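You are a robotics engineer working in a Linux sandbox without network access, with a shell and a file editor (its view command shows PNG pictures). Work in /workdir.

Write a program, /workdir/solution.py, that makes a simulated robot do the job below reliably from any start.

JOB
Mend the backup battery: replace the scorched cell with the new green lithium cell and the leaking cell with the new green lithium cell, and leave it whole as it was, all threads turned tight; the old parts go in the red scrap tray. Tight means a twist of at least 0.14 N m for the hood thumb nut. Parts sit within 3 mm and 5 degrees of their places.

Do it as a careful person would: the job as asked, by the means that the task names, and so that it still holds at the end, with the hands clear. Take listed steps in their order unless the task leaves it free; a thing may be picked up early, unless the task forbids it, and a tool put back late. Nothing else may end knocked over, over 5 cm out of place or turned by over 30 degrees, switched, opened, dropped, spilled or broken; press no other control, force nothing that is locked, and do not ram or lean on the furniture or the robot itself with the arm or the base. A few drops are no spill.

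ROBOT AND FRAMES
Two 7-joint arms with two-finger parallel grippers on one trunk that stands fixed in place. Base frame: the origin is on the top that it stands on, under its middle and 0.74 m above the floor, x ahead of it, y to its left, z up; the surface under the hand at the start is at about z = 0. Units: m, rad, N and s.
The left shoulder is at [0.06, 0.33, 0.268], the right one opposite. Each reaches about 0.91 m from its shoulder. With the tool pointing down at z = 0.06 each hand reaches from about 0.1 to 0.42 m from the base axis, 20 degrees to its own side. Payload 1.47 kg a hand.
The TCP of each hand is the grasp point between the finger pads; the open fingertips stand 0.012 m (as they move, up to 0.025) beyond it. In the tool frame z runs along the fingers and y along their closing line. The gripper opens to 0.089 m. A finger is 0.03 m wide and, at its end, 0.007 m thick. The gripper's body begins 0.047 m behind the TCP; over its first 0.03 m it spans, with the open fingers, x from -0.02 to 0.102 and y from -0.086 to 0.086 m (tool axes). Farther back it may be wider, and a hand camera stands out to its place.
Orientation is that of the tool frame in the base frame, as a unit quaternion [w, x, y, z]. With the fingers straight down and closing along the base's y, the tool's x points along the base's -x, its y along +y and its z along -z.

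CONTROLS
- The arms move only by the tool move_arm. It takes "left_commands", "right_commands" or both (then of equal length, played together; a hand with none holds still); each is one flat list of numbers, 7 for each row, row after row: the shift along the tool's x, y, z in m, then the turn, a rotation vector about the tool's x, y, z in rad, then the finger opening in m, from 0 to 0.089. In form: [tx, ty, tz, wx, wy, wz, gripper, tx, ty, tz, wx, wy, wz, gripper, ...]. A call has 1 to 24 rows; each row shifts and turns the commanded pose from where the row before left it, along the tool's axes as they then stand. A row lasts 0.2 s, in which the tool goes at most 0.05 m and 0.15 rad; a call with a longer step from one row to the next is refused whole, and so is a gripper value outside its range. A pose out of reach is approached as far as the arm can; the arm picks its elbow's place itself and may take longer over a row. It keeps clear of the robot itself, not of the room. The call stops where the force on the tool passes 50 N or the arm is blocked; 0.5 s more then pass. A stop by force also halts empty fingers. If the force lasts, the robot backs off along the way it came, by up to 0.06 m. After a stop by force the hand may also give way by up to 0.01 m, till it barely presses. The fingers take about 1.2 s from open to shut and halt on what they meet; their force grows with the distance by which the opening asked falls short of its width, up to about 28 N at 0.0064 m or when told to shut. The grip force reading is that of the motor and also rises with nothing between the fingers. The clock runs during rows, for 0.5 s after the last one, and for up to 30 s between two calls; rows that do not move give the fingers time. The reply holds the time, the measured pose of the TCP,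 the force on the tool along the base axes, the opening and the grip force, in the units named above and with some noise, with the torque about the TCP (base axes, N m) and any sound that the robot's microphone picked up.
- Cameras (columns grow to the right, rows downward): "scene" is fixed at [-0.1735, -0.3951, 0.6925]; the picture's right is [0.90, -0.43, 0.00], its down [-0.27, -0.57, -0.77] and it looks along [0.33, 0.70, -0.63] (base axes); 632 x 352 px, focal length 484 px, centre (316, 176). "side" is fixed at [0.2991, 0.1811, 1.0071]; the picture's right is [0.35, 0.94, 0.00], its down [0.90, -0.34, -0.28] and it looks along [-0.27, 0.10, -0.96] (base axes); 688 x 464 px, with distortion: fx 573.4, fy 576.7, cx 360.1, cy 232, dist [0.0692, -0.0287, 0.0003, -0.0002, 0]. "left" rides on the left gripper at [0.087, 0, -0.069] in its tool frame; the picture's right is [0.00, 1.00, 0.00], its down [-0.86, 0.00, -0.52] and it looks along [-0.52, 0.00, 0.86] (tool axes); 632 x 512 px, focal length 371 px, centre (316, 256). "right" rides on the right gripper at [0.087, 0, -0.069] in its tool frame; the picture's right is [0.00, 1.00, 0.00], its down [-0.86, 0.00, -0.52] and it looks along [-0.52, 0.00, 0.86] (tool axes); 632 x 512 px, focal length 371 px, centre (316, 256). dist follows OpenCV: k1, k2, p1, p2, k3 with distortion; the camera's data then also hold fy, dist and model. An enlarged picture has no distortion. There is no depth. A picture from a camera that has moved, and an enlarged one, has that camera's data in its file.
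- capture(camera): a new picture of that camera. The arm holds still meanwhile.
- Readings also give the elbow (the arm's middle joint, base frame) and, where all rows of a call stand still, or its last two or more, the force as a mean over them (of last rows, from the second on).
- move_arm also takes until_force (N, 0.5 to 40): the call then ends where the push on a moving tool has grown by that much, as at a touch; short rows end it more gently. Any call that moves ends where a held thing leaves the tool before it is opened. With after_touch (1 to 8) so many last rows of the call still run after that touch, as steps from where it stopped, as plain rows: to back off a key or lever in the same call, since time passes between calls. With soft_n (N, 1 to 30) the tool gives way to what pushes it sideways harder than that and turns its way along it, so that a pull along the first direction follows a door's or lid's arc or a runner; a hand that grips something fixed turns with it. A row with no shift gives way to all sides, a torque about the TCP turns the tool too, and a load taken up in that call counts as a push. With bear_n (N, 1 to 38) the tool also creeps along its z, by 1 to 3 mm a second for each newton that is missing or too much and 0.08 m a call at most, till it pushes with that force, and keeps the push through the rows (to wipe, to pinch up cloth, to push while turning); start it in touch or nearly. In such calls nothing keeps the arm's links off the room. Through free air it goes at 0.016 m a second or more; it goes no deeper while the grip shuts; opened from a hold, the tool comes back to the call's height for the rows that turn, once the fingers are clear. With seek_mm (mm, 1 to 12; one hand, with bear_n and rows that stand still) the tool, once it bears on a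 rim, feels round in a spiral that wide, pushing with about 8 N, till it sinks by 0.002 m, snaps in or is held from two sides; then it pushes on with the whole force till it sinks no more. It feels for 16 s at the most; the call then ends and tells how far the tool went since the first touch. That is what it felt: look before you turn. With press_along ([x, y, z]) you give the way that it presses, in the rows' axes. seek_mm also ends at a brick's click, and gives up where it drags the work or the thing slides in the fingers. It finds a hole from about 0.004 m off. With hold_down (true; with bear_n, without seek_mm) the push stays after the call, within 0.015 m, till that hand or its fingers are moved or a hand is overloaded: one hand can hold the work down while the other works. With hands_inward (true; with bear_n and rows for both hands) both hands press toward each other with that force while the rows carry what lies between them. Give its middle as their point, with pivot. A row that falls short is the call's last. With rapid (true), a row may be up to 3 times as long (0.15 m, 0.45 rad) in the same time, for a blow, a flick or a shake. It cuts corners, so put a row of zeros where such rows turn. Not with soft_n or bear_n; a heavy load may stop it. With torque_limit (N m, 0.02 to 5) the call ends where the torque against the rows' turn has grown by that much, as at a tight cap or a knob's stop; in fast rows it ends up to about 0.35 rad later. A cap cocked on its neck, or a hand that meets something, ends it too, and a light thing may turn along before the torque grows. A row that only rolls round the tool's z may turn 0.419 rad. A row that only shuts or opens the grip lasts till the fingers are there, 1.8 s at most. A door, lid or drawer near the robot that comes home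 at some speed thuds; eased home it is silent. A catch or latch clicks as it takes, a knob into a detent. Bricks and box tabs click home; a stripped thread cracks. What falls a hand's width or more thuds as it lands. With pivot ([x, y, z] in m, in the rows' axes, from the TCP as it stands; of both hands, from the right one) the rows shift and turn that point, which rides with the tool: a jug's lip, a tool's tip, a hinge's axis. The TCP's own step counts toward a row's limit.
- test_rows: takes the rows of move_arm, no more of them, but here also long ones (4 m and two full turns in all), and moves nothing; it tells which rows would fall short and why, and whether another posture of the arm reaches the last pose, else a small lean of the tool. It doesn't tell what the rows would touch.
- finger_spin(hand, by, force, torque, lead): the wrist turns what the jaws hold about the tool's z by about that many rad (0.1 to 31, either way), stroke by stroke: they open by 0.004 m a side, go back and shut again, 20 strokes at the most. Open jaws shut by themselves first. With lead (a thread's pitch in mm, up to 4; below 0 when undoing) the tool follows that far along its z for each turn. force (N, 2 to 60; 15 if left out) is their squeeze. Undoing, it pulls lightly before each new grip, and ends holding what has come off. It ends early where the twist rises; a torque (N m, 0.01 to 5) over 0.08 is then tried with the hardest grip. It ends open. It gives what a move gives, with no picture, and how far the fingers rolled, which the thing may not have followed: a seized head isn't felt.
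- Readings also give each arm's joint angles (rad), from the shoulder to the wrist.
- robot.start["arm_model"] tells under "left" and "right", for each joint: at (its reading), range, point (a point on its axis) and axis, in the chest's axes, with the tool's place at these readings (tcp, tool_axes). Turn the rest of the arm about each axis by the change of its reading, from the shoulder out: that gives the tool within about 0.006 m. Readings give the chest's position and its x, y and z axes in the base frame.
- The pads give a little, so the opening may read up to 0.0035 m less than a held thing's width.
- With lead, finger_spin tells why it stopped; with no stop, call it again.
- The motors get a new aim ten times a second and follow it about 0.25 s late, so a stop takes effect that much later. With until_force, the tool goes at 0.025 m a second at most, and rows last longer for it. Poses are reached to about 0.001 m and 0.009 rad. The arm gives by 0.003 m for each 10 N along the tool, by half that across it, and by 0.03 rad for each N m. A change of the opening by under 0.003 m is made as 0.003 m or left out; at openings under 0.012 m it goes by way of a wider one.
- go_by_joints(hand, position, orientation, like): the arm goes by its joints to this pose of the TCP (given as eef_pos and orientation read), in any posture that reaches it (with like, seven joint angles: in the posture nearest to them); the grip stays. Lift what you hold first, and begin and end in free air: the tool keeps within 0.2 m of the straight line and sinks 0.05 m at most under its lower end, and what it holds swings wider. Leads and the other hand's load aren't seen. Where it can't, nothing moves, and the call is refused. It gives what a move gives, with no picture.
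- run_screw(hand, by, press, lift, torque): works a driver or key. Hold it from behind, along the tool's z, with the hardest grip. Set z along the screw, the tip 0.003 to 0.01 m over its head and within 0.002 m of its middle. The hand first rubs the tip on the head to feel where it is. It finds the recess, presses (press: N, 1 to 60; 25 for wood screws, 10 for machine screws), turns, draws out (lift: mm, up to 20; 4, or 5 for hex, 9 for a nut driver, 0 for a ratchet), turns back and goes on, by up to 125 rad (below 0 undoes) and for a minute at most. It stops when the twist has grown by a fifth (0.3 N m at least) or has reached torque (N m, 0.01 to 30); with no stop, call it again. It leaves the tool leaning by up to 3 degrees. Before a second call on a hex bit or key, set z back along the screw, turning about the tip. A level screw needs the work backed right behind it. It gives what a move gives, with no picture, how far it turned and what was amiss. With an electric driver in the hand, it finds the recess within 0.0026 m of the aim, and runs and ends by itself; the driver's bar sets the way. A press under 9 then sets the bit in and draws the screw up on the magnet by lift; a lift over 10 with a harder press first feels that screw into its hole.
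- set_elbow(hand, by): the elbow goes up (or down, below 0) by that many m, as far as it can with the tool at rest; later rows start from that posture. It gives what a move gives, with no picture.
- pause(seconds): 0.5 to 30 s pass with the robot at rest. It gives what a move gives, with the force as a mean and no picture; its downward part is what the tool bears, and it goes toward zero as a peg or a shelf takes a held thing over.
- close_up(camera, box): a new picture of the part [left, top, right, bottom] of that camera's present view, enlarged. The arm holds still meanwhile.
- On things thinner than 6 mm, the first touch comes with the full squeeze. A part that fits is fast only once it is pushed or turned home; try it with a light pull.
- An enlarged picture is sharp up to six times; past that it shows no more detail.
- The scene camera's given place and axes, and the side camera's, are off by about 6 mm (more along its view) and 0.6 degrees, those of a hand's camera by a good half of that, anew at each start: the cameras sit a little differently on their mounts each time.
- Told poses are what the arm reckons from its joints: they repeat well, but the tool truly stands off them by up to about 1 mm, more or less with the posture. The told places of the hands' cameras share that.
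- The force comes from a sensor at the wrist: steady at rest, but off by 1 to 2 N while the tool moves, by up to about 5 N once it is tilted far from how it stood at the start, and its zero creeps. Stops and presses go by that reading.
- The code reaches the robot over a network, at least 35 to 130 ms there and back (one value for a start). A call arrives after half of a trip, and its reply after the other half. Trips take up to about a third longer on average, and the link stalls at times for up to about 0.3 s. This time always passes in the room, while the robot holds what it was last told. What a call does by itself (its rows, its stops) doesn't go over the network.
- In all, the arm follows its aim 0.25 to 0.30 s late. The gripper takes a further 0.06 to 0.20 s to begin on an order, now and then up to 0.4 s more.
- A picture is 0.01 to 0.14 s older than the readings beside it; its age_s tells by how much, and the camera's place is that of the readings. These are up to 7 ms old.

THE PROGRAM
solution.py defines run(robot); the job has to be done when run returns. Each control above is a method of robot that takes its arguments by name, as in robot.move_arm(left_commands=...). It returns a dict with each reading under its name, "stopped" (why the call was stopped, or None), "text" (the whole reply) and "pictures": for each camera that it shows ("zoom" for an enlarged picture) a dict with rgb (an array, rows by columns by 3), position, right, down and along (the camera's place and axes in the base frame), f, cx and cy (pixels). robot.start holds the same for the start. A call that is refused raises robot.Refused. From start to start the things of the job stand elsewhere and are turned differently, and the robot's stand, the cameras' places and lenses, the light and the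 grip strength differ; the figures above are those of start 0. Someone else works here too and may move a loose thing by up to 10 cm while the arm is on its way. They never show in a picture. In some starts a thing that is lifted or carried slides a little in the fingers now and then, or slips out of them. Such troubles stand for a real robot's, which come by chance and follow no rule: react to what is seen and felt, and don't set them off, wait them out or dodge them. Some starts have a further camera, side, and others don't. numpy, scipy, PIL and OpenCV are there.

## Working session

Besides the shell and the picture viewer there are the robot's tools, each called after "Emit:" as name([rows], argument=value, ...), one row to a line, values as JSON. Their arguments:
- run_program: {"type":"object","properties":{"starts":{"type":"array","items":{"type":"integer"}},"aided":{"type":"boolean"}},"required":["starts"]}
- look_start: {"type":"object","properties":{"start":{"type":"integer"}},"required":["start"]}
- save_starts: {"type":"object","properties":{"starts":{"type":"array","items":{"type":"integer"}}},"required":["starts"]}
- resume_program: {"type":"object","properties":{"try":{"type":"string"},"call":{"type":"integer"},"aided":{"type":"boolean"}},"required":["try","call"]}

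Start 0 reads:
time_s: 0.0
left_eef_pos: [0.3168, 0.4458, 0.2639]
left_orientation: [0.0, -0.002, 1.0, -0.001]
left_contact_force: [0.0, 0.0, 0.0]
left_ft_torque: [0.0, 0.0, 0.0]
left_gripper_width: 0.0889
left_finger_force: 0.1
left_joint angles: [-0.876, -0.737, 0.347, 2.52, 0.239, 1.333, 2.473]
left_elbow: [-0.029, 0.195, 0.5181]
right_eef_pos: [0.3156, 0.0538, 0.3711]
right_orientation: [0.001, -0.002, 1.0, -0.002]
right_contact_force: [0.0, 0.0, 0.0]
right_ft_torque: [0.0, 0.0, 0.0]
right_gripper_width: 0.0889
right_finger_force: 0.0
right_joint angles: [0.901, -0.047, 0.082, 1.684, 0.002, 1.506, -2.164]
right_elbow: [0.081, -0.2969, 0.5628]
chest position: [0.0001, 0.0001, 0.2682]
chest axes: [[1.0, 0.0004, 0.0], [-0.0004, 1.0, 0.0], [0.0, 0.0, 1.0]]
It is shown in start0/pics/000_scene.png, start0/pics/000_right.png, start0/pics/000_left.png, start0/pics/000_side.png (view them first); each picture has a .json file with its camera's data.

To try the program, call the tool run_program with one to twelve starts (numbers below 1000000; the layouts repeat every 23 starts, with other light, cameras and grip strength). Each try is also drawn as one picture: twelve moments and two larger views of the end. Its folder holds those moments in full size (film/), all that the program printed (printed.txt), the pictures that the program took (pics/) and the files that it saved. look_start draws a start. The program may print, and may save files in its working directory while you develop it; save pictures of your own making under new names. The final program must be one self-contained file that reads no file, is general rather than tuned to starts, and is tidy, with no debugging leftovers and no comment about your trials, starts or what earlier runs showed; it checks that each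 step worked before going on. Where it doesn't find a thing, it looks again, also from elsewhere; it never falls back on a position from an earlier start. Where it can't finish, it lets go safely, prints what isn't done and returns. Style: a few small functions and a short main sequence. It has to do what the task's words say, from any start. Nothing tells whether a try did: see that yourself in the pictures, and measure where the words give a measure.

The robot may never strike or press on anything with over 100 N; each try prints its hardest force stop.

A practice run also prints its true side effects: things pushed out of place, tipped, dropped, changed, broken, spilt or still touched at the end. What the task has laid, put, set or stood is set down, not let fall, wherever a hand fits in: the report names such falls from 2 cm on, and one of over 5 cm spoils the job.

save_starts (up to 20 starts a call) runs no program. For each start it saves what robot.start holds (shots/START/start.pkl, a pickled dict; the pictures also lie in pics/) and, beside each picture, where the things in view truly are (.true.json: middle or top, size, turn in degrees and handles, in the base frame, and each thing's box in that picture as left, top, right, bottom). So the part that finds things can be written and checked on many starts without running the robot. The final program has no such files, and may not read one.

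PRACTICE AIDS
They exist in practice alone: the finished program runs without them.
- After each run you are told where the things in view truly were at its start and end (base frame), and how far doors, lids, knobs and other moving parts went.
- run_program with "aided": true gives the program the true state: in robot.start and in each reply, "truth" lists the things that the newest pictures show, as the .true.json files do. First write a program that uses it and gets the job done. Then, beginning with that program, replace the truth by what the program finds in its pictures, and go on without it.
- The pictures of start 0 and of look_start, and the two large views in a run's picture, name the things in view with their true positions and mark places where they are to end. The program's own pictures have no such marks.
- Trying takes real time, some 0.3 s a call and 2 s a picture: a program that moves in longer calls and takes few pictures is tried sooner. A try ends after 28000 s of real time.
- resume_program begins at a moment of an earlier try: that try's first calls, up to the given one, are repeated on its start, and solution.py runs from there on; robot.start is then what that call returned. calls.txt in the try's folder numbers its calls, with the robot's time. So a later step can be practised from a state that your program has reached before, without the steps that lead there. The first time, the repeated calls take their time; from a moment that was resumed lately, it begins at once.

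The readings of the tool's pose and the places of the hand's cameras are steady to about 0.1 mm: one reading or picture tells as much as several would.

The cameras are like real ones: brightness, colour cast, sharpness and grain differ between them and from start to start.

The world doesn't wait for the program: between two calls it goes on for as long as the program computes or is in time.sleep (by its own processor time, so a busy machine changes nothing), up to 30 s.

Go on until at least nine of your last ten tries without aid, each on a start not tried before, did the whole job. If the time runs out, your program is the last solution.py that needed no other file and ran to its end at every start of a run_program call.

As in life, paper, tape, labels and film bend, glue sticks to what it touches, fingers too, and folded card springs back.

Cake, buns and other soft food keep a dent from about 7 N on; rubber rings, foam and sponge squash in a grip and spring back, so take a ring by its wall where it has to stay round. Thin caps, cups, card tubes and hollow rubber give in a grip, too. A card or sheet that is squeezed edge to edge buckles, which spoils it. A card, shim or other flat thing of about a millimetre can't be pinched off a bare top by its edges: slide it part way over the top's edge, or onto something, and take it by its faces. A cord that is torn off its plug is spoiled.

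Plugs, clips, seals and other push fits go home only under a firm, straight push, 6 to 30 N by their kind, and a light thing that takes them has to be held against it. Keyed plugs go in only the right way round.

```bash
cd /workdir; ls -laR . | head -60; cat start0/pics/*.json; nproc; python3 -V
```

```text
.:
total 16
drwxr-xr-x  4 agent agent 4096 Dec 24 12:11 .
drwxr-xr-x 22 root  root  4096 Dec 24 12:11 ..
drwxr-xr-x  2 agent agent 4096 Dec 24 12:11 pics
drwxr-xr-x  3 agent agent 4096 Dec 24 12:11 start0

./pics:
total 8
drwxr-xr-x 2 agent agent 4096 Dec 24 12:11 .
drwxr-xr-x 4 agent agent 4096 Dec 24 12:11 ..

./start0:
total 12
drwxr-xr-x 3 agent agent 4096 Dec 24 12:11 .
drwxr-xr-x 4 agent agent 4096 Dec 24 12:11 ..
drwxr-xr-x 2 agent agent 4096 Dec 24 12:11 pics

./start0/pics:
total 1860
drwxr-xr-x 2 agent agent   4096 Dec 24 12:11 .
drwxr-xr-x 3 agent agent   4096 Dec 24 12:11 ..
-rw-r--r-- 1 agent agent    195 Jan  1  1970 000_left.json
-rw-r--r-- 1 agent agent 459619 Jan  1  1970 000_left.png
-rw-r--r-- 1 agent agent    196 Jan  1  1970 000_right.json
-rw-r--r-- 1 agent agent 527173 Jan  1  1970 000_right.png
-rw-r--r-- 1 agent agent    198 Jan  1  1970 000_scene.json
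-rw-r--r-- 1 agent agent 427498 Jan  1  1970 000_scene.png
-rw-r--r-- 1 agent agent    276 Jan  1  1970 000_side.json
-rw-r--r-- 1 agent agent 457897 Jan  1  1970 000_side.png
{"position": [0.2297, 0.4461, 0.3344], "right": [-0.004, 1.0, -0.0007], "down": [0.8557, 0.0038, 0.5175], "along": [0.5175, 0.0015, -0.8557], "f": 371.3, "cx": 316.0, "cy": 256.0, "age_s": 0.054}{"position": [0.2289, 0.0536, 0.4396], "right": [-0.0047, 1.0, -0.0021], "down": [0.8555, 0.0051, 0.5177], "along": [0.5177, 0.0006, -0.8555], "f": 371.3, "cx": 316.0, "cy": 256.0, "age_s": 0.045}{"position": [-0.1735, -0.3951, 0.6925], "right": [0.9032, -0.4293, 0.0], "down": [-0.2722, -0.5727, -0.7732], "along": [0.332, 0.6984, -0.6341], "f": 483.6, "cx": 316.0, "cy": 176.0, "age_s": 0.05}{"position": [0.2991, 0.1811, 1.0071], "right": [0.3543, 0.9351, 0.0], "down": [0.8964, -0.3396, -0.2848], "along": [-0.2663, 0.1009, -0.9586], "f": 573.4, "cx": 360.1, "cy": 232.0, "fy": 576.7, "dist": [0.0692, -0.0287, 0.0003, -0.0002, 0], "model": "radial", "age_s": 0.055}2
Python 3.13.15
```

View /workdir/start0/pics/000_scene.png

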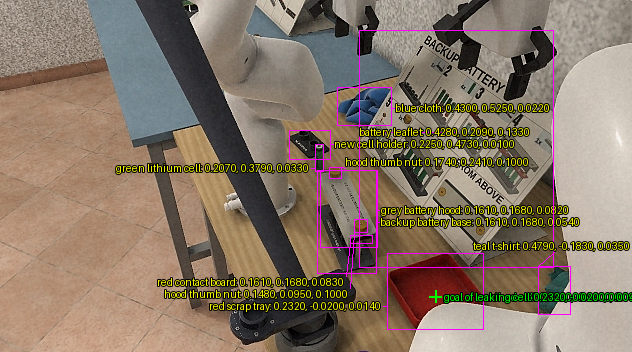

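View /workdir/start0/pics/000_right.png

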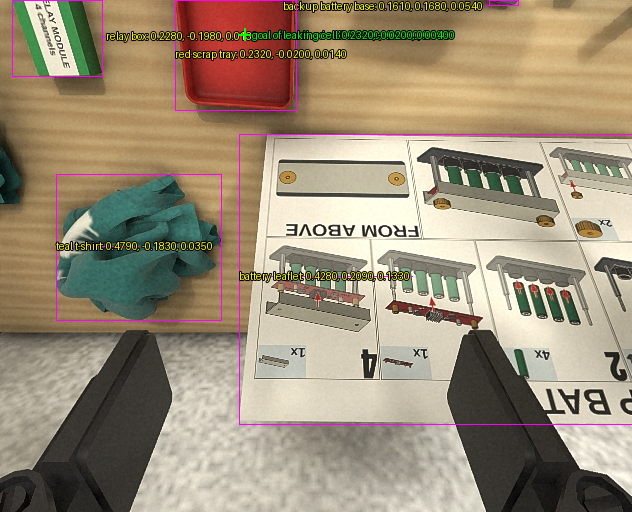

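View /workdir/start0/pics/000_left.png

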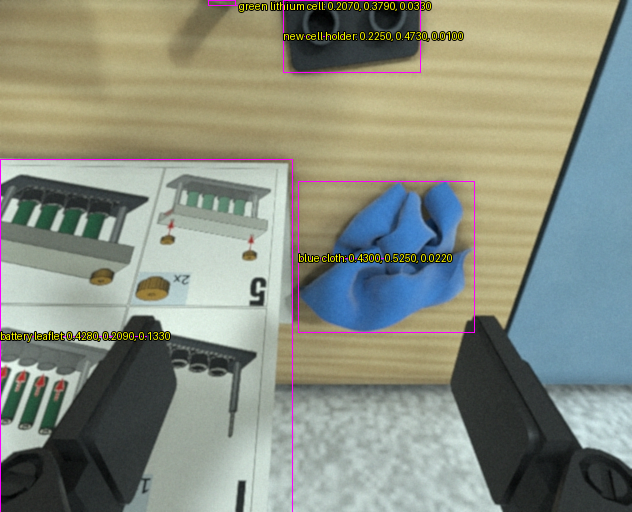

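View /workdir/start0/pics/000_side.png

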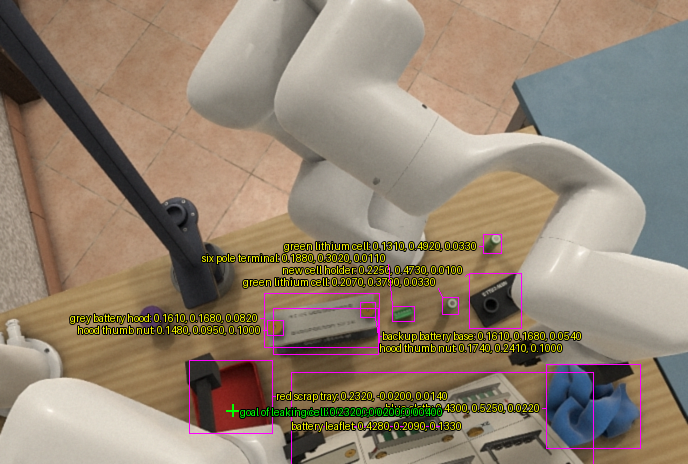

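Emit:
save_starts(starts=[0,1,2,3,4,5,6,7,8,9,10,11])

```text
shots/0: start.pkl, pics/000_scene.true.json, pics/000_right.true.json, pics/000_left.true.json, pics/000_side.true.json
shots/1: start.pkl, pics/000_scene.true.json, pics/000_right.true.json, pics/000_left.true.json, pics/000_side.true.json
shots/2: start.pkl, pics/000_scene.true.json, pics/000_right.true.json, pics/000_left.true.json, pics/000_side.true.json
shots/3: start.pkl, pics/000_scene.true.json, pics/000_right.true.json, pics/000_left.true.json, pics/000_side.true.json
shots/4: start.pkl, pics/000_scene.true.json, pics/000_right.true.json, pics/000_left.true.json, pics/000_side.true.json
shots/5: start.pkl, pics/000_scene.true.json, pics/000_right.true.json, pics/000_left.true.json, pics/000_side.true.json
shots/6: start.pkl, pics/000_scene.true.json, pics/000_right.true.json, pics/000_left.true.json, pics/000_side.true.json
shots/7: start.pkl, pics/000_scene.true.json, pics/000_right.true.json, pics/000_left.true.json, pics/000_side.true.json
shots/8: start.pkl, pics/000_scene.true.json, pics/000_right.true.json, pics/000_left.true.json, pics/000_side.true.json
shots/9: start.pkl, pics/000_scene.true.json, pics/000_right.true.json, pics/000_left.true.json, pics/000_side.true.json
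shots/10: start.pkl, pics/000_scene.true.json, pics/000_right.true.json, pics/000_left.true.json, pics/000_side.true.json
shots/11: start.pkl, pics/000_scene.true.json, pics/000_right.true.json, pics/000_left.true.json, pics/000_side.true.json
```

```bash
cd /workdir; ls -R shots/0; cat shots/0/pics/000_side.true.json; echo; cat shots/0/pics/000_scene.true.json; python3 -c "
import pickle
s=pickle.load(open('shots/0/start.pkl','rb'))
for k,v in s.items():
    if k=='pictures':
        for c,p in v.items(): print(c,{a:(b.shape if a=='rgb' else b) for a,b in p.items()})
    else: print(k,':',v)
"
```

```text
shots/0:
pics
start.pkl

shots/0/pics:
000_left.json
000_left.png
000_left.true.json
000_right.json
000_right.png
000_right.true.json
000_scene.json
000_scene.png
000_scene.true.json
000_side.json
000_side.png
000_side.true.json
{"time_s": 0.0, "things": [{"name": "backup battery base", "centre": [0.161, 0.168, 0.054], "size": [0.176, 0.064, 0.107], "yaw": -100.0, "tilt": 0, "foot_top_z": [0.0, 0.107], "box": [273, 308, 378, 354]}, {"name": "green lithium cell", "centre": [0.207, 0.379, 0.033], "size": [0.018, 0.018, 0.065], "yaw": 14.0, "tilt": 0, "foot_top_z": [0.0, 0.065], "box": [442, 297, 458, 314]}, {"name": "green lithium cell", "centre": [0.131, 0.492, 0.033], "size": [0.018, 0.018, 0.065], "yaw": -34.0, "tilt": 0, "foot_top_z": [0.0, 0.065], "box": [483, 234, 501, 253]}, {"name": "red contact board", "centre": [0.161, 0.168, 0.083], "size": [0.168, 0.038, 0.016], "yaw": -100.0, "tilt": 0, "foot_top_z": [0.075, 0.091]}, {"name": "grey battery hood", "centre": [0.161, 0.168, 0.082], "size": [0.176, 0.052, 0.023], "yaw": -100.0, "tilt": 0, "foot_top_z": [0.071, 0.094], "box": [264, 293, 379, 347]}, {"name": "hood thumb nut", "centre": [0.174, 0.241, 0.1], "size":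 [0.022, 0.022, 0.013], "yaw": -100.0, "tilt": 0, "foot_top_z": [0.094, 0.107], "box": [360, 302, 375, 317]}, {"name": "hood thumb nut", "centre": [0.148, 0.095, 0.1], "size": [0.022, 0.022, 0.013], "yaw": -100.0, "tilt": 0, "foot_top_z": [0.094, 0.107], "box": [267, 320, 283, 335]}, {"name": "red scrap tray", "top": [0.232, -0.02, 0.004], "size": [0.098, 0.118], "yaw": 86.0}, {"name": "new cell holder", "centre": [0.225, 0.473, 0.01], "size": [0.1, 0.06, 0.02], "yaw": -83.0, "tilt": 0, "foot_top_z": [0.0, 0.02], "box": [469, 273, 521, 328]}, {"name": "blue cloth", "centre": [0.43, 0.525, 0.022], "corners": [[0.376, 0.495, 0.017], [0.477, 0.426, 0.001], [0.479, 0.597, 0.001], [0.35, 0.565, 0.009]], "top_z": 0.079, "own_corners": [[0.35, 0.565, 0.009], [0.375, 0.535, 0.001], [0.477, 0.426, 0.001], [0.423, 0.607, 0.006]], "lies_open": 0.21, "box": [546, 364, 640, 448]}, {"name": "battery leaflet", "centre": [0.428, 0.209, 0.133], "size": [0.42, 0.193, 0.265], "yaw": -91.0, "tilt": 0, "foot_top_z": [0.0, 0.265], "box": [291, 372, 593, 475]}, {"name": "six pole terminal", "centre": [0.188, 0.302, 0.011], "size": [0.034, 0.015, 0.022], "yaw": -92.0, "tilt": 0, "foot_top_z": [0.0, 0.022], "box": [392, 306, 414, 321]}, {"name": "red scrap tray", "centre": [0.232, -0.02, 0.014], "size": [0.11, 0.13, 0.028], "yaw": -94.0, "tilt": 0, "foot_top_z": [0.0, 0.028], "box": [189, 360, 272, 433]}, {"name": "teal t-shirt", "centre": [0.479, -0.183, 0.035], "corners": [[0.376, -0.12, 0.007], [0.441, -0.268, 0.01], [0.588, -0.251, 0.004], [0.507, -0.083, 0.006]], "top_z": 0.128, "own_corners": [[0.56, -0.187, 0.002], [0.484, -0.206, 0.001], [0.463, -0.084, 0.001], [0.54, -0.256, 0.003]], "lies_open": 0.17, "neck": [0.387, -0.13, 0.002]}, {"name": "relay box", "centre": [0.228, -0.198, 0.013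], "size": [0.052, 0.078, 0.026], "yaw": -90.0, "tilt": 0, "foot_top_z": [0.0, 0.026]}]}
{"time_s": 0.0, "things": [{"name": "backup battery base", "centre": [0.161, 0.168, 0.054], "size": [0.176, 0.064, 0.107], "yaw": -100.0, "tilt": 0, "foot_top_z": [0.0, 0.107], "box": [317, 170, 376, 273]}, {"name": "green lithium cell", "centre": [0.207, 0.379, 0.033], "size": [0.018, 0.018, 0.065], "yaw": 14.0, "tilt": 0, "foot_top_z": [0.0, 0.065], "box": [315, 144, 323, 171]}, {"name": "green lithium cell", "centre": [0.131, 0.492, 0.033], "size": [0.018, 0.018, 0.065], "yaw": -34.0, "tilt": 0, "foot_top_z": [0.0, 0.065]}, {"name": "red contact board", "centre": [0.161, 0.168, 0.083], "size": [0.168, 0.038, 0.016], "yaw": -100.0, "tilt": 0, "foot_top_z": [0.075, 0.091], "box": [350, 235, 372, 243]}, {"name": "grey battery hood", "centre": [0.161, 0.168, 0.082], "size": [0.176, 0.052, 0.023], "yaw": -100.0, "tilt": 0, "foot_top_z": [0.071, 0.094], "box": [320, 170, 377, 247]}, {"name": "hood thumb nut", "centre": [0.174, 0.241, 0.1], "size": [0.022, 0.022, 0.013], "yaw": -100.0, "tilt": 0, "foot_top_z": [0.094, 0.107], "box": [329, 167, 341, 178]}, {"name": "hood thumb nut", "centre": [0.148, 0.095, 0.1], "size": [0.022, 0.022, 0.013], "yaw": -100.0, "tilt": 0, "foot_top_z": [0.094, 0.107], "box": [354, 219, 367, 232]}, {"name": "red scrap tray", "top": [0.232, -0.02, 0.004], "size": [0.098, 0.118], "yaw": 86.0}, {"name": "new cell holder", "centre": [0.225, 0.473, 0.01], "size": [0.1, 0.06, 0.02], "yaw": -83.0, "tilt": 0, "foot_top_z": [0.0, 0.02], "box": [289, 130, 330, 159]}, {"name": "blue cloth", "centre": [0.43, 0.525, 0.022], "corners": [[0.376, 0.495, 0.017], [0.477, 0.426, 0.001], [0.479, 0.597, 0.001], [0.35, 0.565, 0.009]], "top_z": 0.079, "own_corners": [[0.35, 0.565,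 0.009], [0.375, 0.535, 0.001], [0.477, 0.426, 0.001], [0.423, 0.607, 0.006]], "lies_open": 0.21, "box": [337, 87, 391, 125]}, {"name": "battery leaflet", "centre": [0.428, 0.209, 0.133], "size": [0.42, 0.193, 0.265], "yaw": -91.0, "tilt": 0, "foot_top_z": [0.0, 0.265], "box": [359, 30, 553, 267]}, {"name": "six pole terminal", "centre": [0.188, 0.302, 0.011], "size": [0.034, 0.015, 0.022], "yaw": -92.0, "tilt": 0, "foot_top_z": [0.0, 0.022]}, {"name": "red scrap tray", "centre": [0.232, -0.02, 0.014], "size": [0.11, 0.13, 0.028], "yaw": -94.0, "tilt": 0, "foot_top_z": [0.0, 0.028], "box": [387, 253, 483, 329]}, {"name": "teal t-shirt", "centre": [0.479, -0.183, 0.035], "corners": [[0.376, -0.12, 0.007], [0.441, -0.268, 0.01], [0.588, -0.251, 0.004], [0.507, -0.083, 0.006]], "top_z": 0.128, "own_corners": [[0.56, -0.187, 0.002], [0.484, -0.206, 0.001], [0.463, -0.084, 0.001], [0.54, -0.256, 0.003]], "lies_open": 0.17, "neck": [0.387, -0.13, 0.002], "box": [538, 266, 570, 314]}, {"name": "relay box", "centre": [0.228, -0.198, 0.013], "size": [0.052, 0.078, 0.026], "yaw": -90.0, "tilt": 0, "foot_top_z": [0.0, 0.026]}]}stopped : None
text : time_s: 0.0
left_eef_pos: [0.3168, 0.4458, 0.2639]
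left_orientation: [0.0, -0.002, 1.0, -0.001]
left_contact_force: [0.0, 0.0, 0.0]
left_ft_torque: [0.0, 0.0, 0.0]
left_gripper_width: 0.0889
left_finger_force: 0.1
left_joint angles: [-0.876, -0.737, 0.347, 2.52, 0.239, 1.333, 2.473]
left_elbow: [-0.029, 0.195, 0.5181]
right_eef_pos: [0.3156, 0.0538, 0.3711]
right_orientation: [0.001, -0.002, 1.0, -0.002]
right_contact_force: [0.0, 0.0, 0.0]
right_ft_torque: [0.0, 0.0, 0.0]
right_gripper_width: 0.0889
right_finger_force: 0.0
right_joint angles: [0.901, -0.047, 0.082, 1.684, 0.002, 1.506, -2.164]
right_elbow: [0.081, -0.2969, 0.5628]
chest position: [0.0001, 0.0001, 0.2682]
chest axes: [[1.0, 0.0004, 0.0], [-0.0004, 1.0, 0.0], [0.0, 0.0, 1.0]]
time_s : 0.0
left_eef_pos : [0.3168, 0.4458, 0.2639]
left_orientation : [0.0, -0.002, 1.0, -0.001]
left_contact_force : [0.0, 0.0, 0.0]
left_ft_torque : [0.0, 0.0, 0.0]
left_gripper_width : 0.0889
left_finger_force : 0.1
left_joint angles : [-0.876, -0.737, 0.347, 2.52, 0.239, 1.333, 2.473]
left_elbow : [-0.029, 0.195, 0.5181]
right_eef_pos : [0.3156, 0.0538, 0.3711]
right_orientation : [0.001, -0.002, 1.0, -0.002]
right_contact_force : [0.0, 0.0, 0.0]
right_ft_torque : [0.0, 0.0, 0.0]
right_gripper_width : 0.0889
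right_finger_force : 0.0
right_joint angles : [0.901, -0.047, 0.082, 1.684, 0.002, 1.506, -2.164]
right_elbow : [0.081, -0.2969, 0.5628]
chest position : [0.0001, 0.0001, 0.2682]
chest axes : [[1.0, 0.0004, 0.0], [-0.0004, 1.0, 0.0], [0.0, 0.0, 1.0]]
scene {'position': array([-0.1735, -0.3951,  0.6925]), 'right': array([ 0.9032, -0.4293,  0.    ]), 'down': array([-0.2722, -0.5727, -0.7732]), 'along': array([ 0.332 ,  0.6984, -0.6341]), 'f': 483.6, 'cx': 316.0, 'cy': 176.0, 'age_s': 0.05, 'rgb': (352, 632, 3)}
right {'position': array([0.2289, 0.0536, 0.4396]), 'right': array([-0.0047,  1.    , -0.0021]), 'down': array([0.8555, 0.0051, 0.5177]), 'along': array([ 5.177e-01,  6.000e-04, -8.555e-01]), 'f': 371.3, 'cx': 316.0, 'cy': 256.0, 'age_s': 0.045, 'rgb': (512, 632, 3)}
left {'position': array([0.2297, 0.4461, 0.3344]), 'right': array([-4.e-03,  1.e+00, -7.e-04]), 'down': array([0.8557, 0.0038, 0.5175]), 'along': array([ 0.5175,  0.0015, -0.8557]), 'f': 371.3, 'cx': 316.0, 'cy': 256.0, 'age_s': 0.054, 'rgb': (512, 632, 3)}
side {'position': array([0.2991, 0.1811, 1.0071]), 'right': array([0.3543, 0.9351, 0.    ]), 'down': array([ 0.8964, -0.3396, -0.2848]), 'along': array([-0.2663,  0.1009, -0.9586]), 'f': 573.4, 'cx': 360.1, 'cy': 232.0, 'fy': 576.7, 'dist': array([ 0.0692, -0.0287,  0.0003, -0.0002,  0.    ]), 'model': 'radial', 'age_s': 0.055, 'rgb': (464, 688, 3)}
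arm_model : {'left': {'at': [-0.87598, -0.73688, 0.34767, 2.52078, 0.23963, 1.3343, 2.47383], 'range': [[-3.05433, 3.05433], [-2.02458, 2.05949], [-3.05433, 3.05433], [-0.05236, 3.15905], [-3.05433, 3.05433], [-1.65806, 3.10669], [-3.05433, 3.05433]], 'point': [[0.06, 0.33, 0.0], [0.06, 0.33, 0.0], [-0.0661, 0.1787, 0.217], [-0.0289, 0.1954, 0.2502], [0.2571, 0.399, 0.2429], [0.2571, 0.399, 0.2429], [0.3167, 0.4461, 0.1459]], 'axis': [[0.0, 0.0, -1.0], [-0.7682, 0.6402, 0.0], [0.4302, 0.5162, -0.7405], [-0.5606, 0.7958, 0.229], [-0.7615, -0.6041, 0.2349], [-0.6218, 0.7832, -0.0017], [-0.0005, 0.0017, 1.0]], 'slides': [False, False, False, False, False, False, False], 'tcp': [0.3168, 0.4458, -0.0039], 'tool_axes': [[-1.0, -0.0034, -0.0005], [-0.0034, 1.0, -0.0017], [0.0005, -0.0017, -1.0]]}, 'right': {'at': [0.90007, -0.04782, 0.08203, 1.68477, 0.00105, 1.50604, -2.16351], 'range': [[-3.05433, 3.05433], [-2.02458, 2.05949], [-3.05433, 3.05433], [-0.05236, 3.15905], [-3.05433, 3.05433], [-1.65806, 3.10669], [-3.05433, 3.05433]], 'point': [[0.06, -0.33, 0.0], [0.06, -0.33, 0.0], [0.0513, -0.341, 0.2927], [0.0804, -0.2974, 0.2952], [0.2729, -0.0088, 0.3498], [0.2729, -0.0088, 0.3498], [0.3153, 0.0541, 0.2527]], 'axis': [[0.0, 0.0, 1.0], [-0.7833, 0.6216, 0.0], [-0.0297, -0.0374, 0.9989], [-0.8316, 0.5554, -0.0039], [0.5544, 0.8296, -0.0663], [-0.8315, 0.5555, -0.0028], [0.0015, -0.0028, -1.0]], 'slides': [False, False, False, False, False, False, False], 'tcp': [0.3155, 0.0537, 0.1029], 'tool_axes': [[-1.0, -0.0038, -0.0015], [-0.0038, 1.0, -0.0028], [0.0015, -0.0028, -1.0]]}}
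```

Emit:
save_starts(starts=[12,13,14,15,16,17,18,19,20,21,22])

```text
shots/12: start.pkl, pics/000_scene.true.json, pics/000_right.true.json, pics/000_left.true.json, pics/000_side.true.json
shots/13: start.pkl, pics/000_scene.true.json, pics/000_right.true.json, pics/000_left.true.json, pics/000_side.true.json
shots/14: start.pkl, pics/000_scene.true.json, pics/000_right.true.json, pics/000_left.true.json, pics/000_side.true.json
shots/15: start.pkl, pics/000_scene.true.json, pics/000_right.true.json, pics/000_left.true.json, pics/000_side.true.json
shots/16: start.pkl, pics/000_scene.true.json, pics/000_right.true.json, pics/000_left.true.json, pics/000_side.true.json
shots/17: start.pkl, pics/000_scene.true.json, pics/000_right.true.json, pics/000_left.true.json, pics/000_side.true.json
shots/18: start.pkl, pics/000_scene.true.json, pics/000_right.true.json, pics/000_left.true.json, pics/000_side.true.json
shots/19: start.pkl, pics/000_scene.true.json, pics/000_right.true.json, pics/000_left.true.json, pics/000_side.true.json
shots/20: start.pkl, pics/000_scene.true.json, pics/000_right.true.json, pics/000_left.true.json, pics/000_side.true.json
shots/21: start.pkl, pics/000_scene.true.json, pics/000_right.true.json, pics/000_left.true.json, pics/000_side.true.json
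shots/22: start.pkl, pics/000_scene.true.json, pics/000_right.true.json, pics/000_left.true.json, pics/000_side.true.json
```

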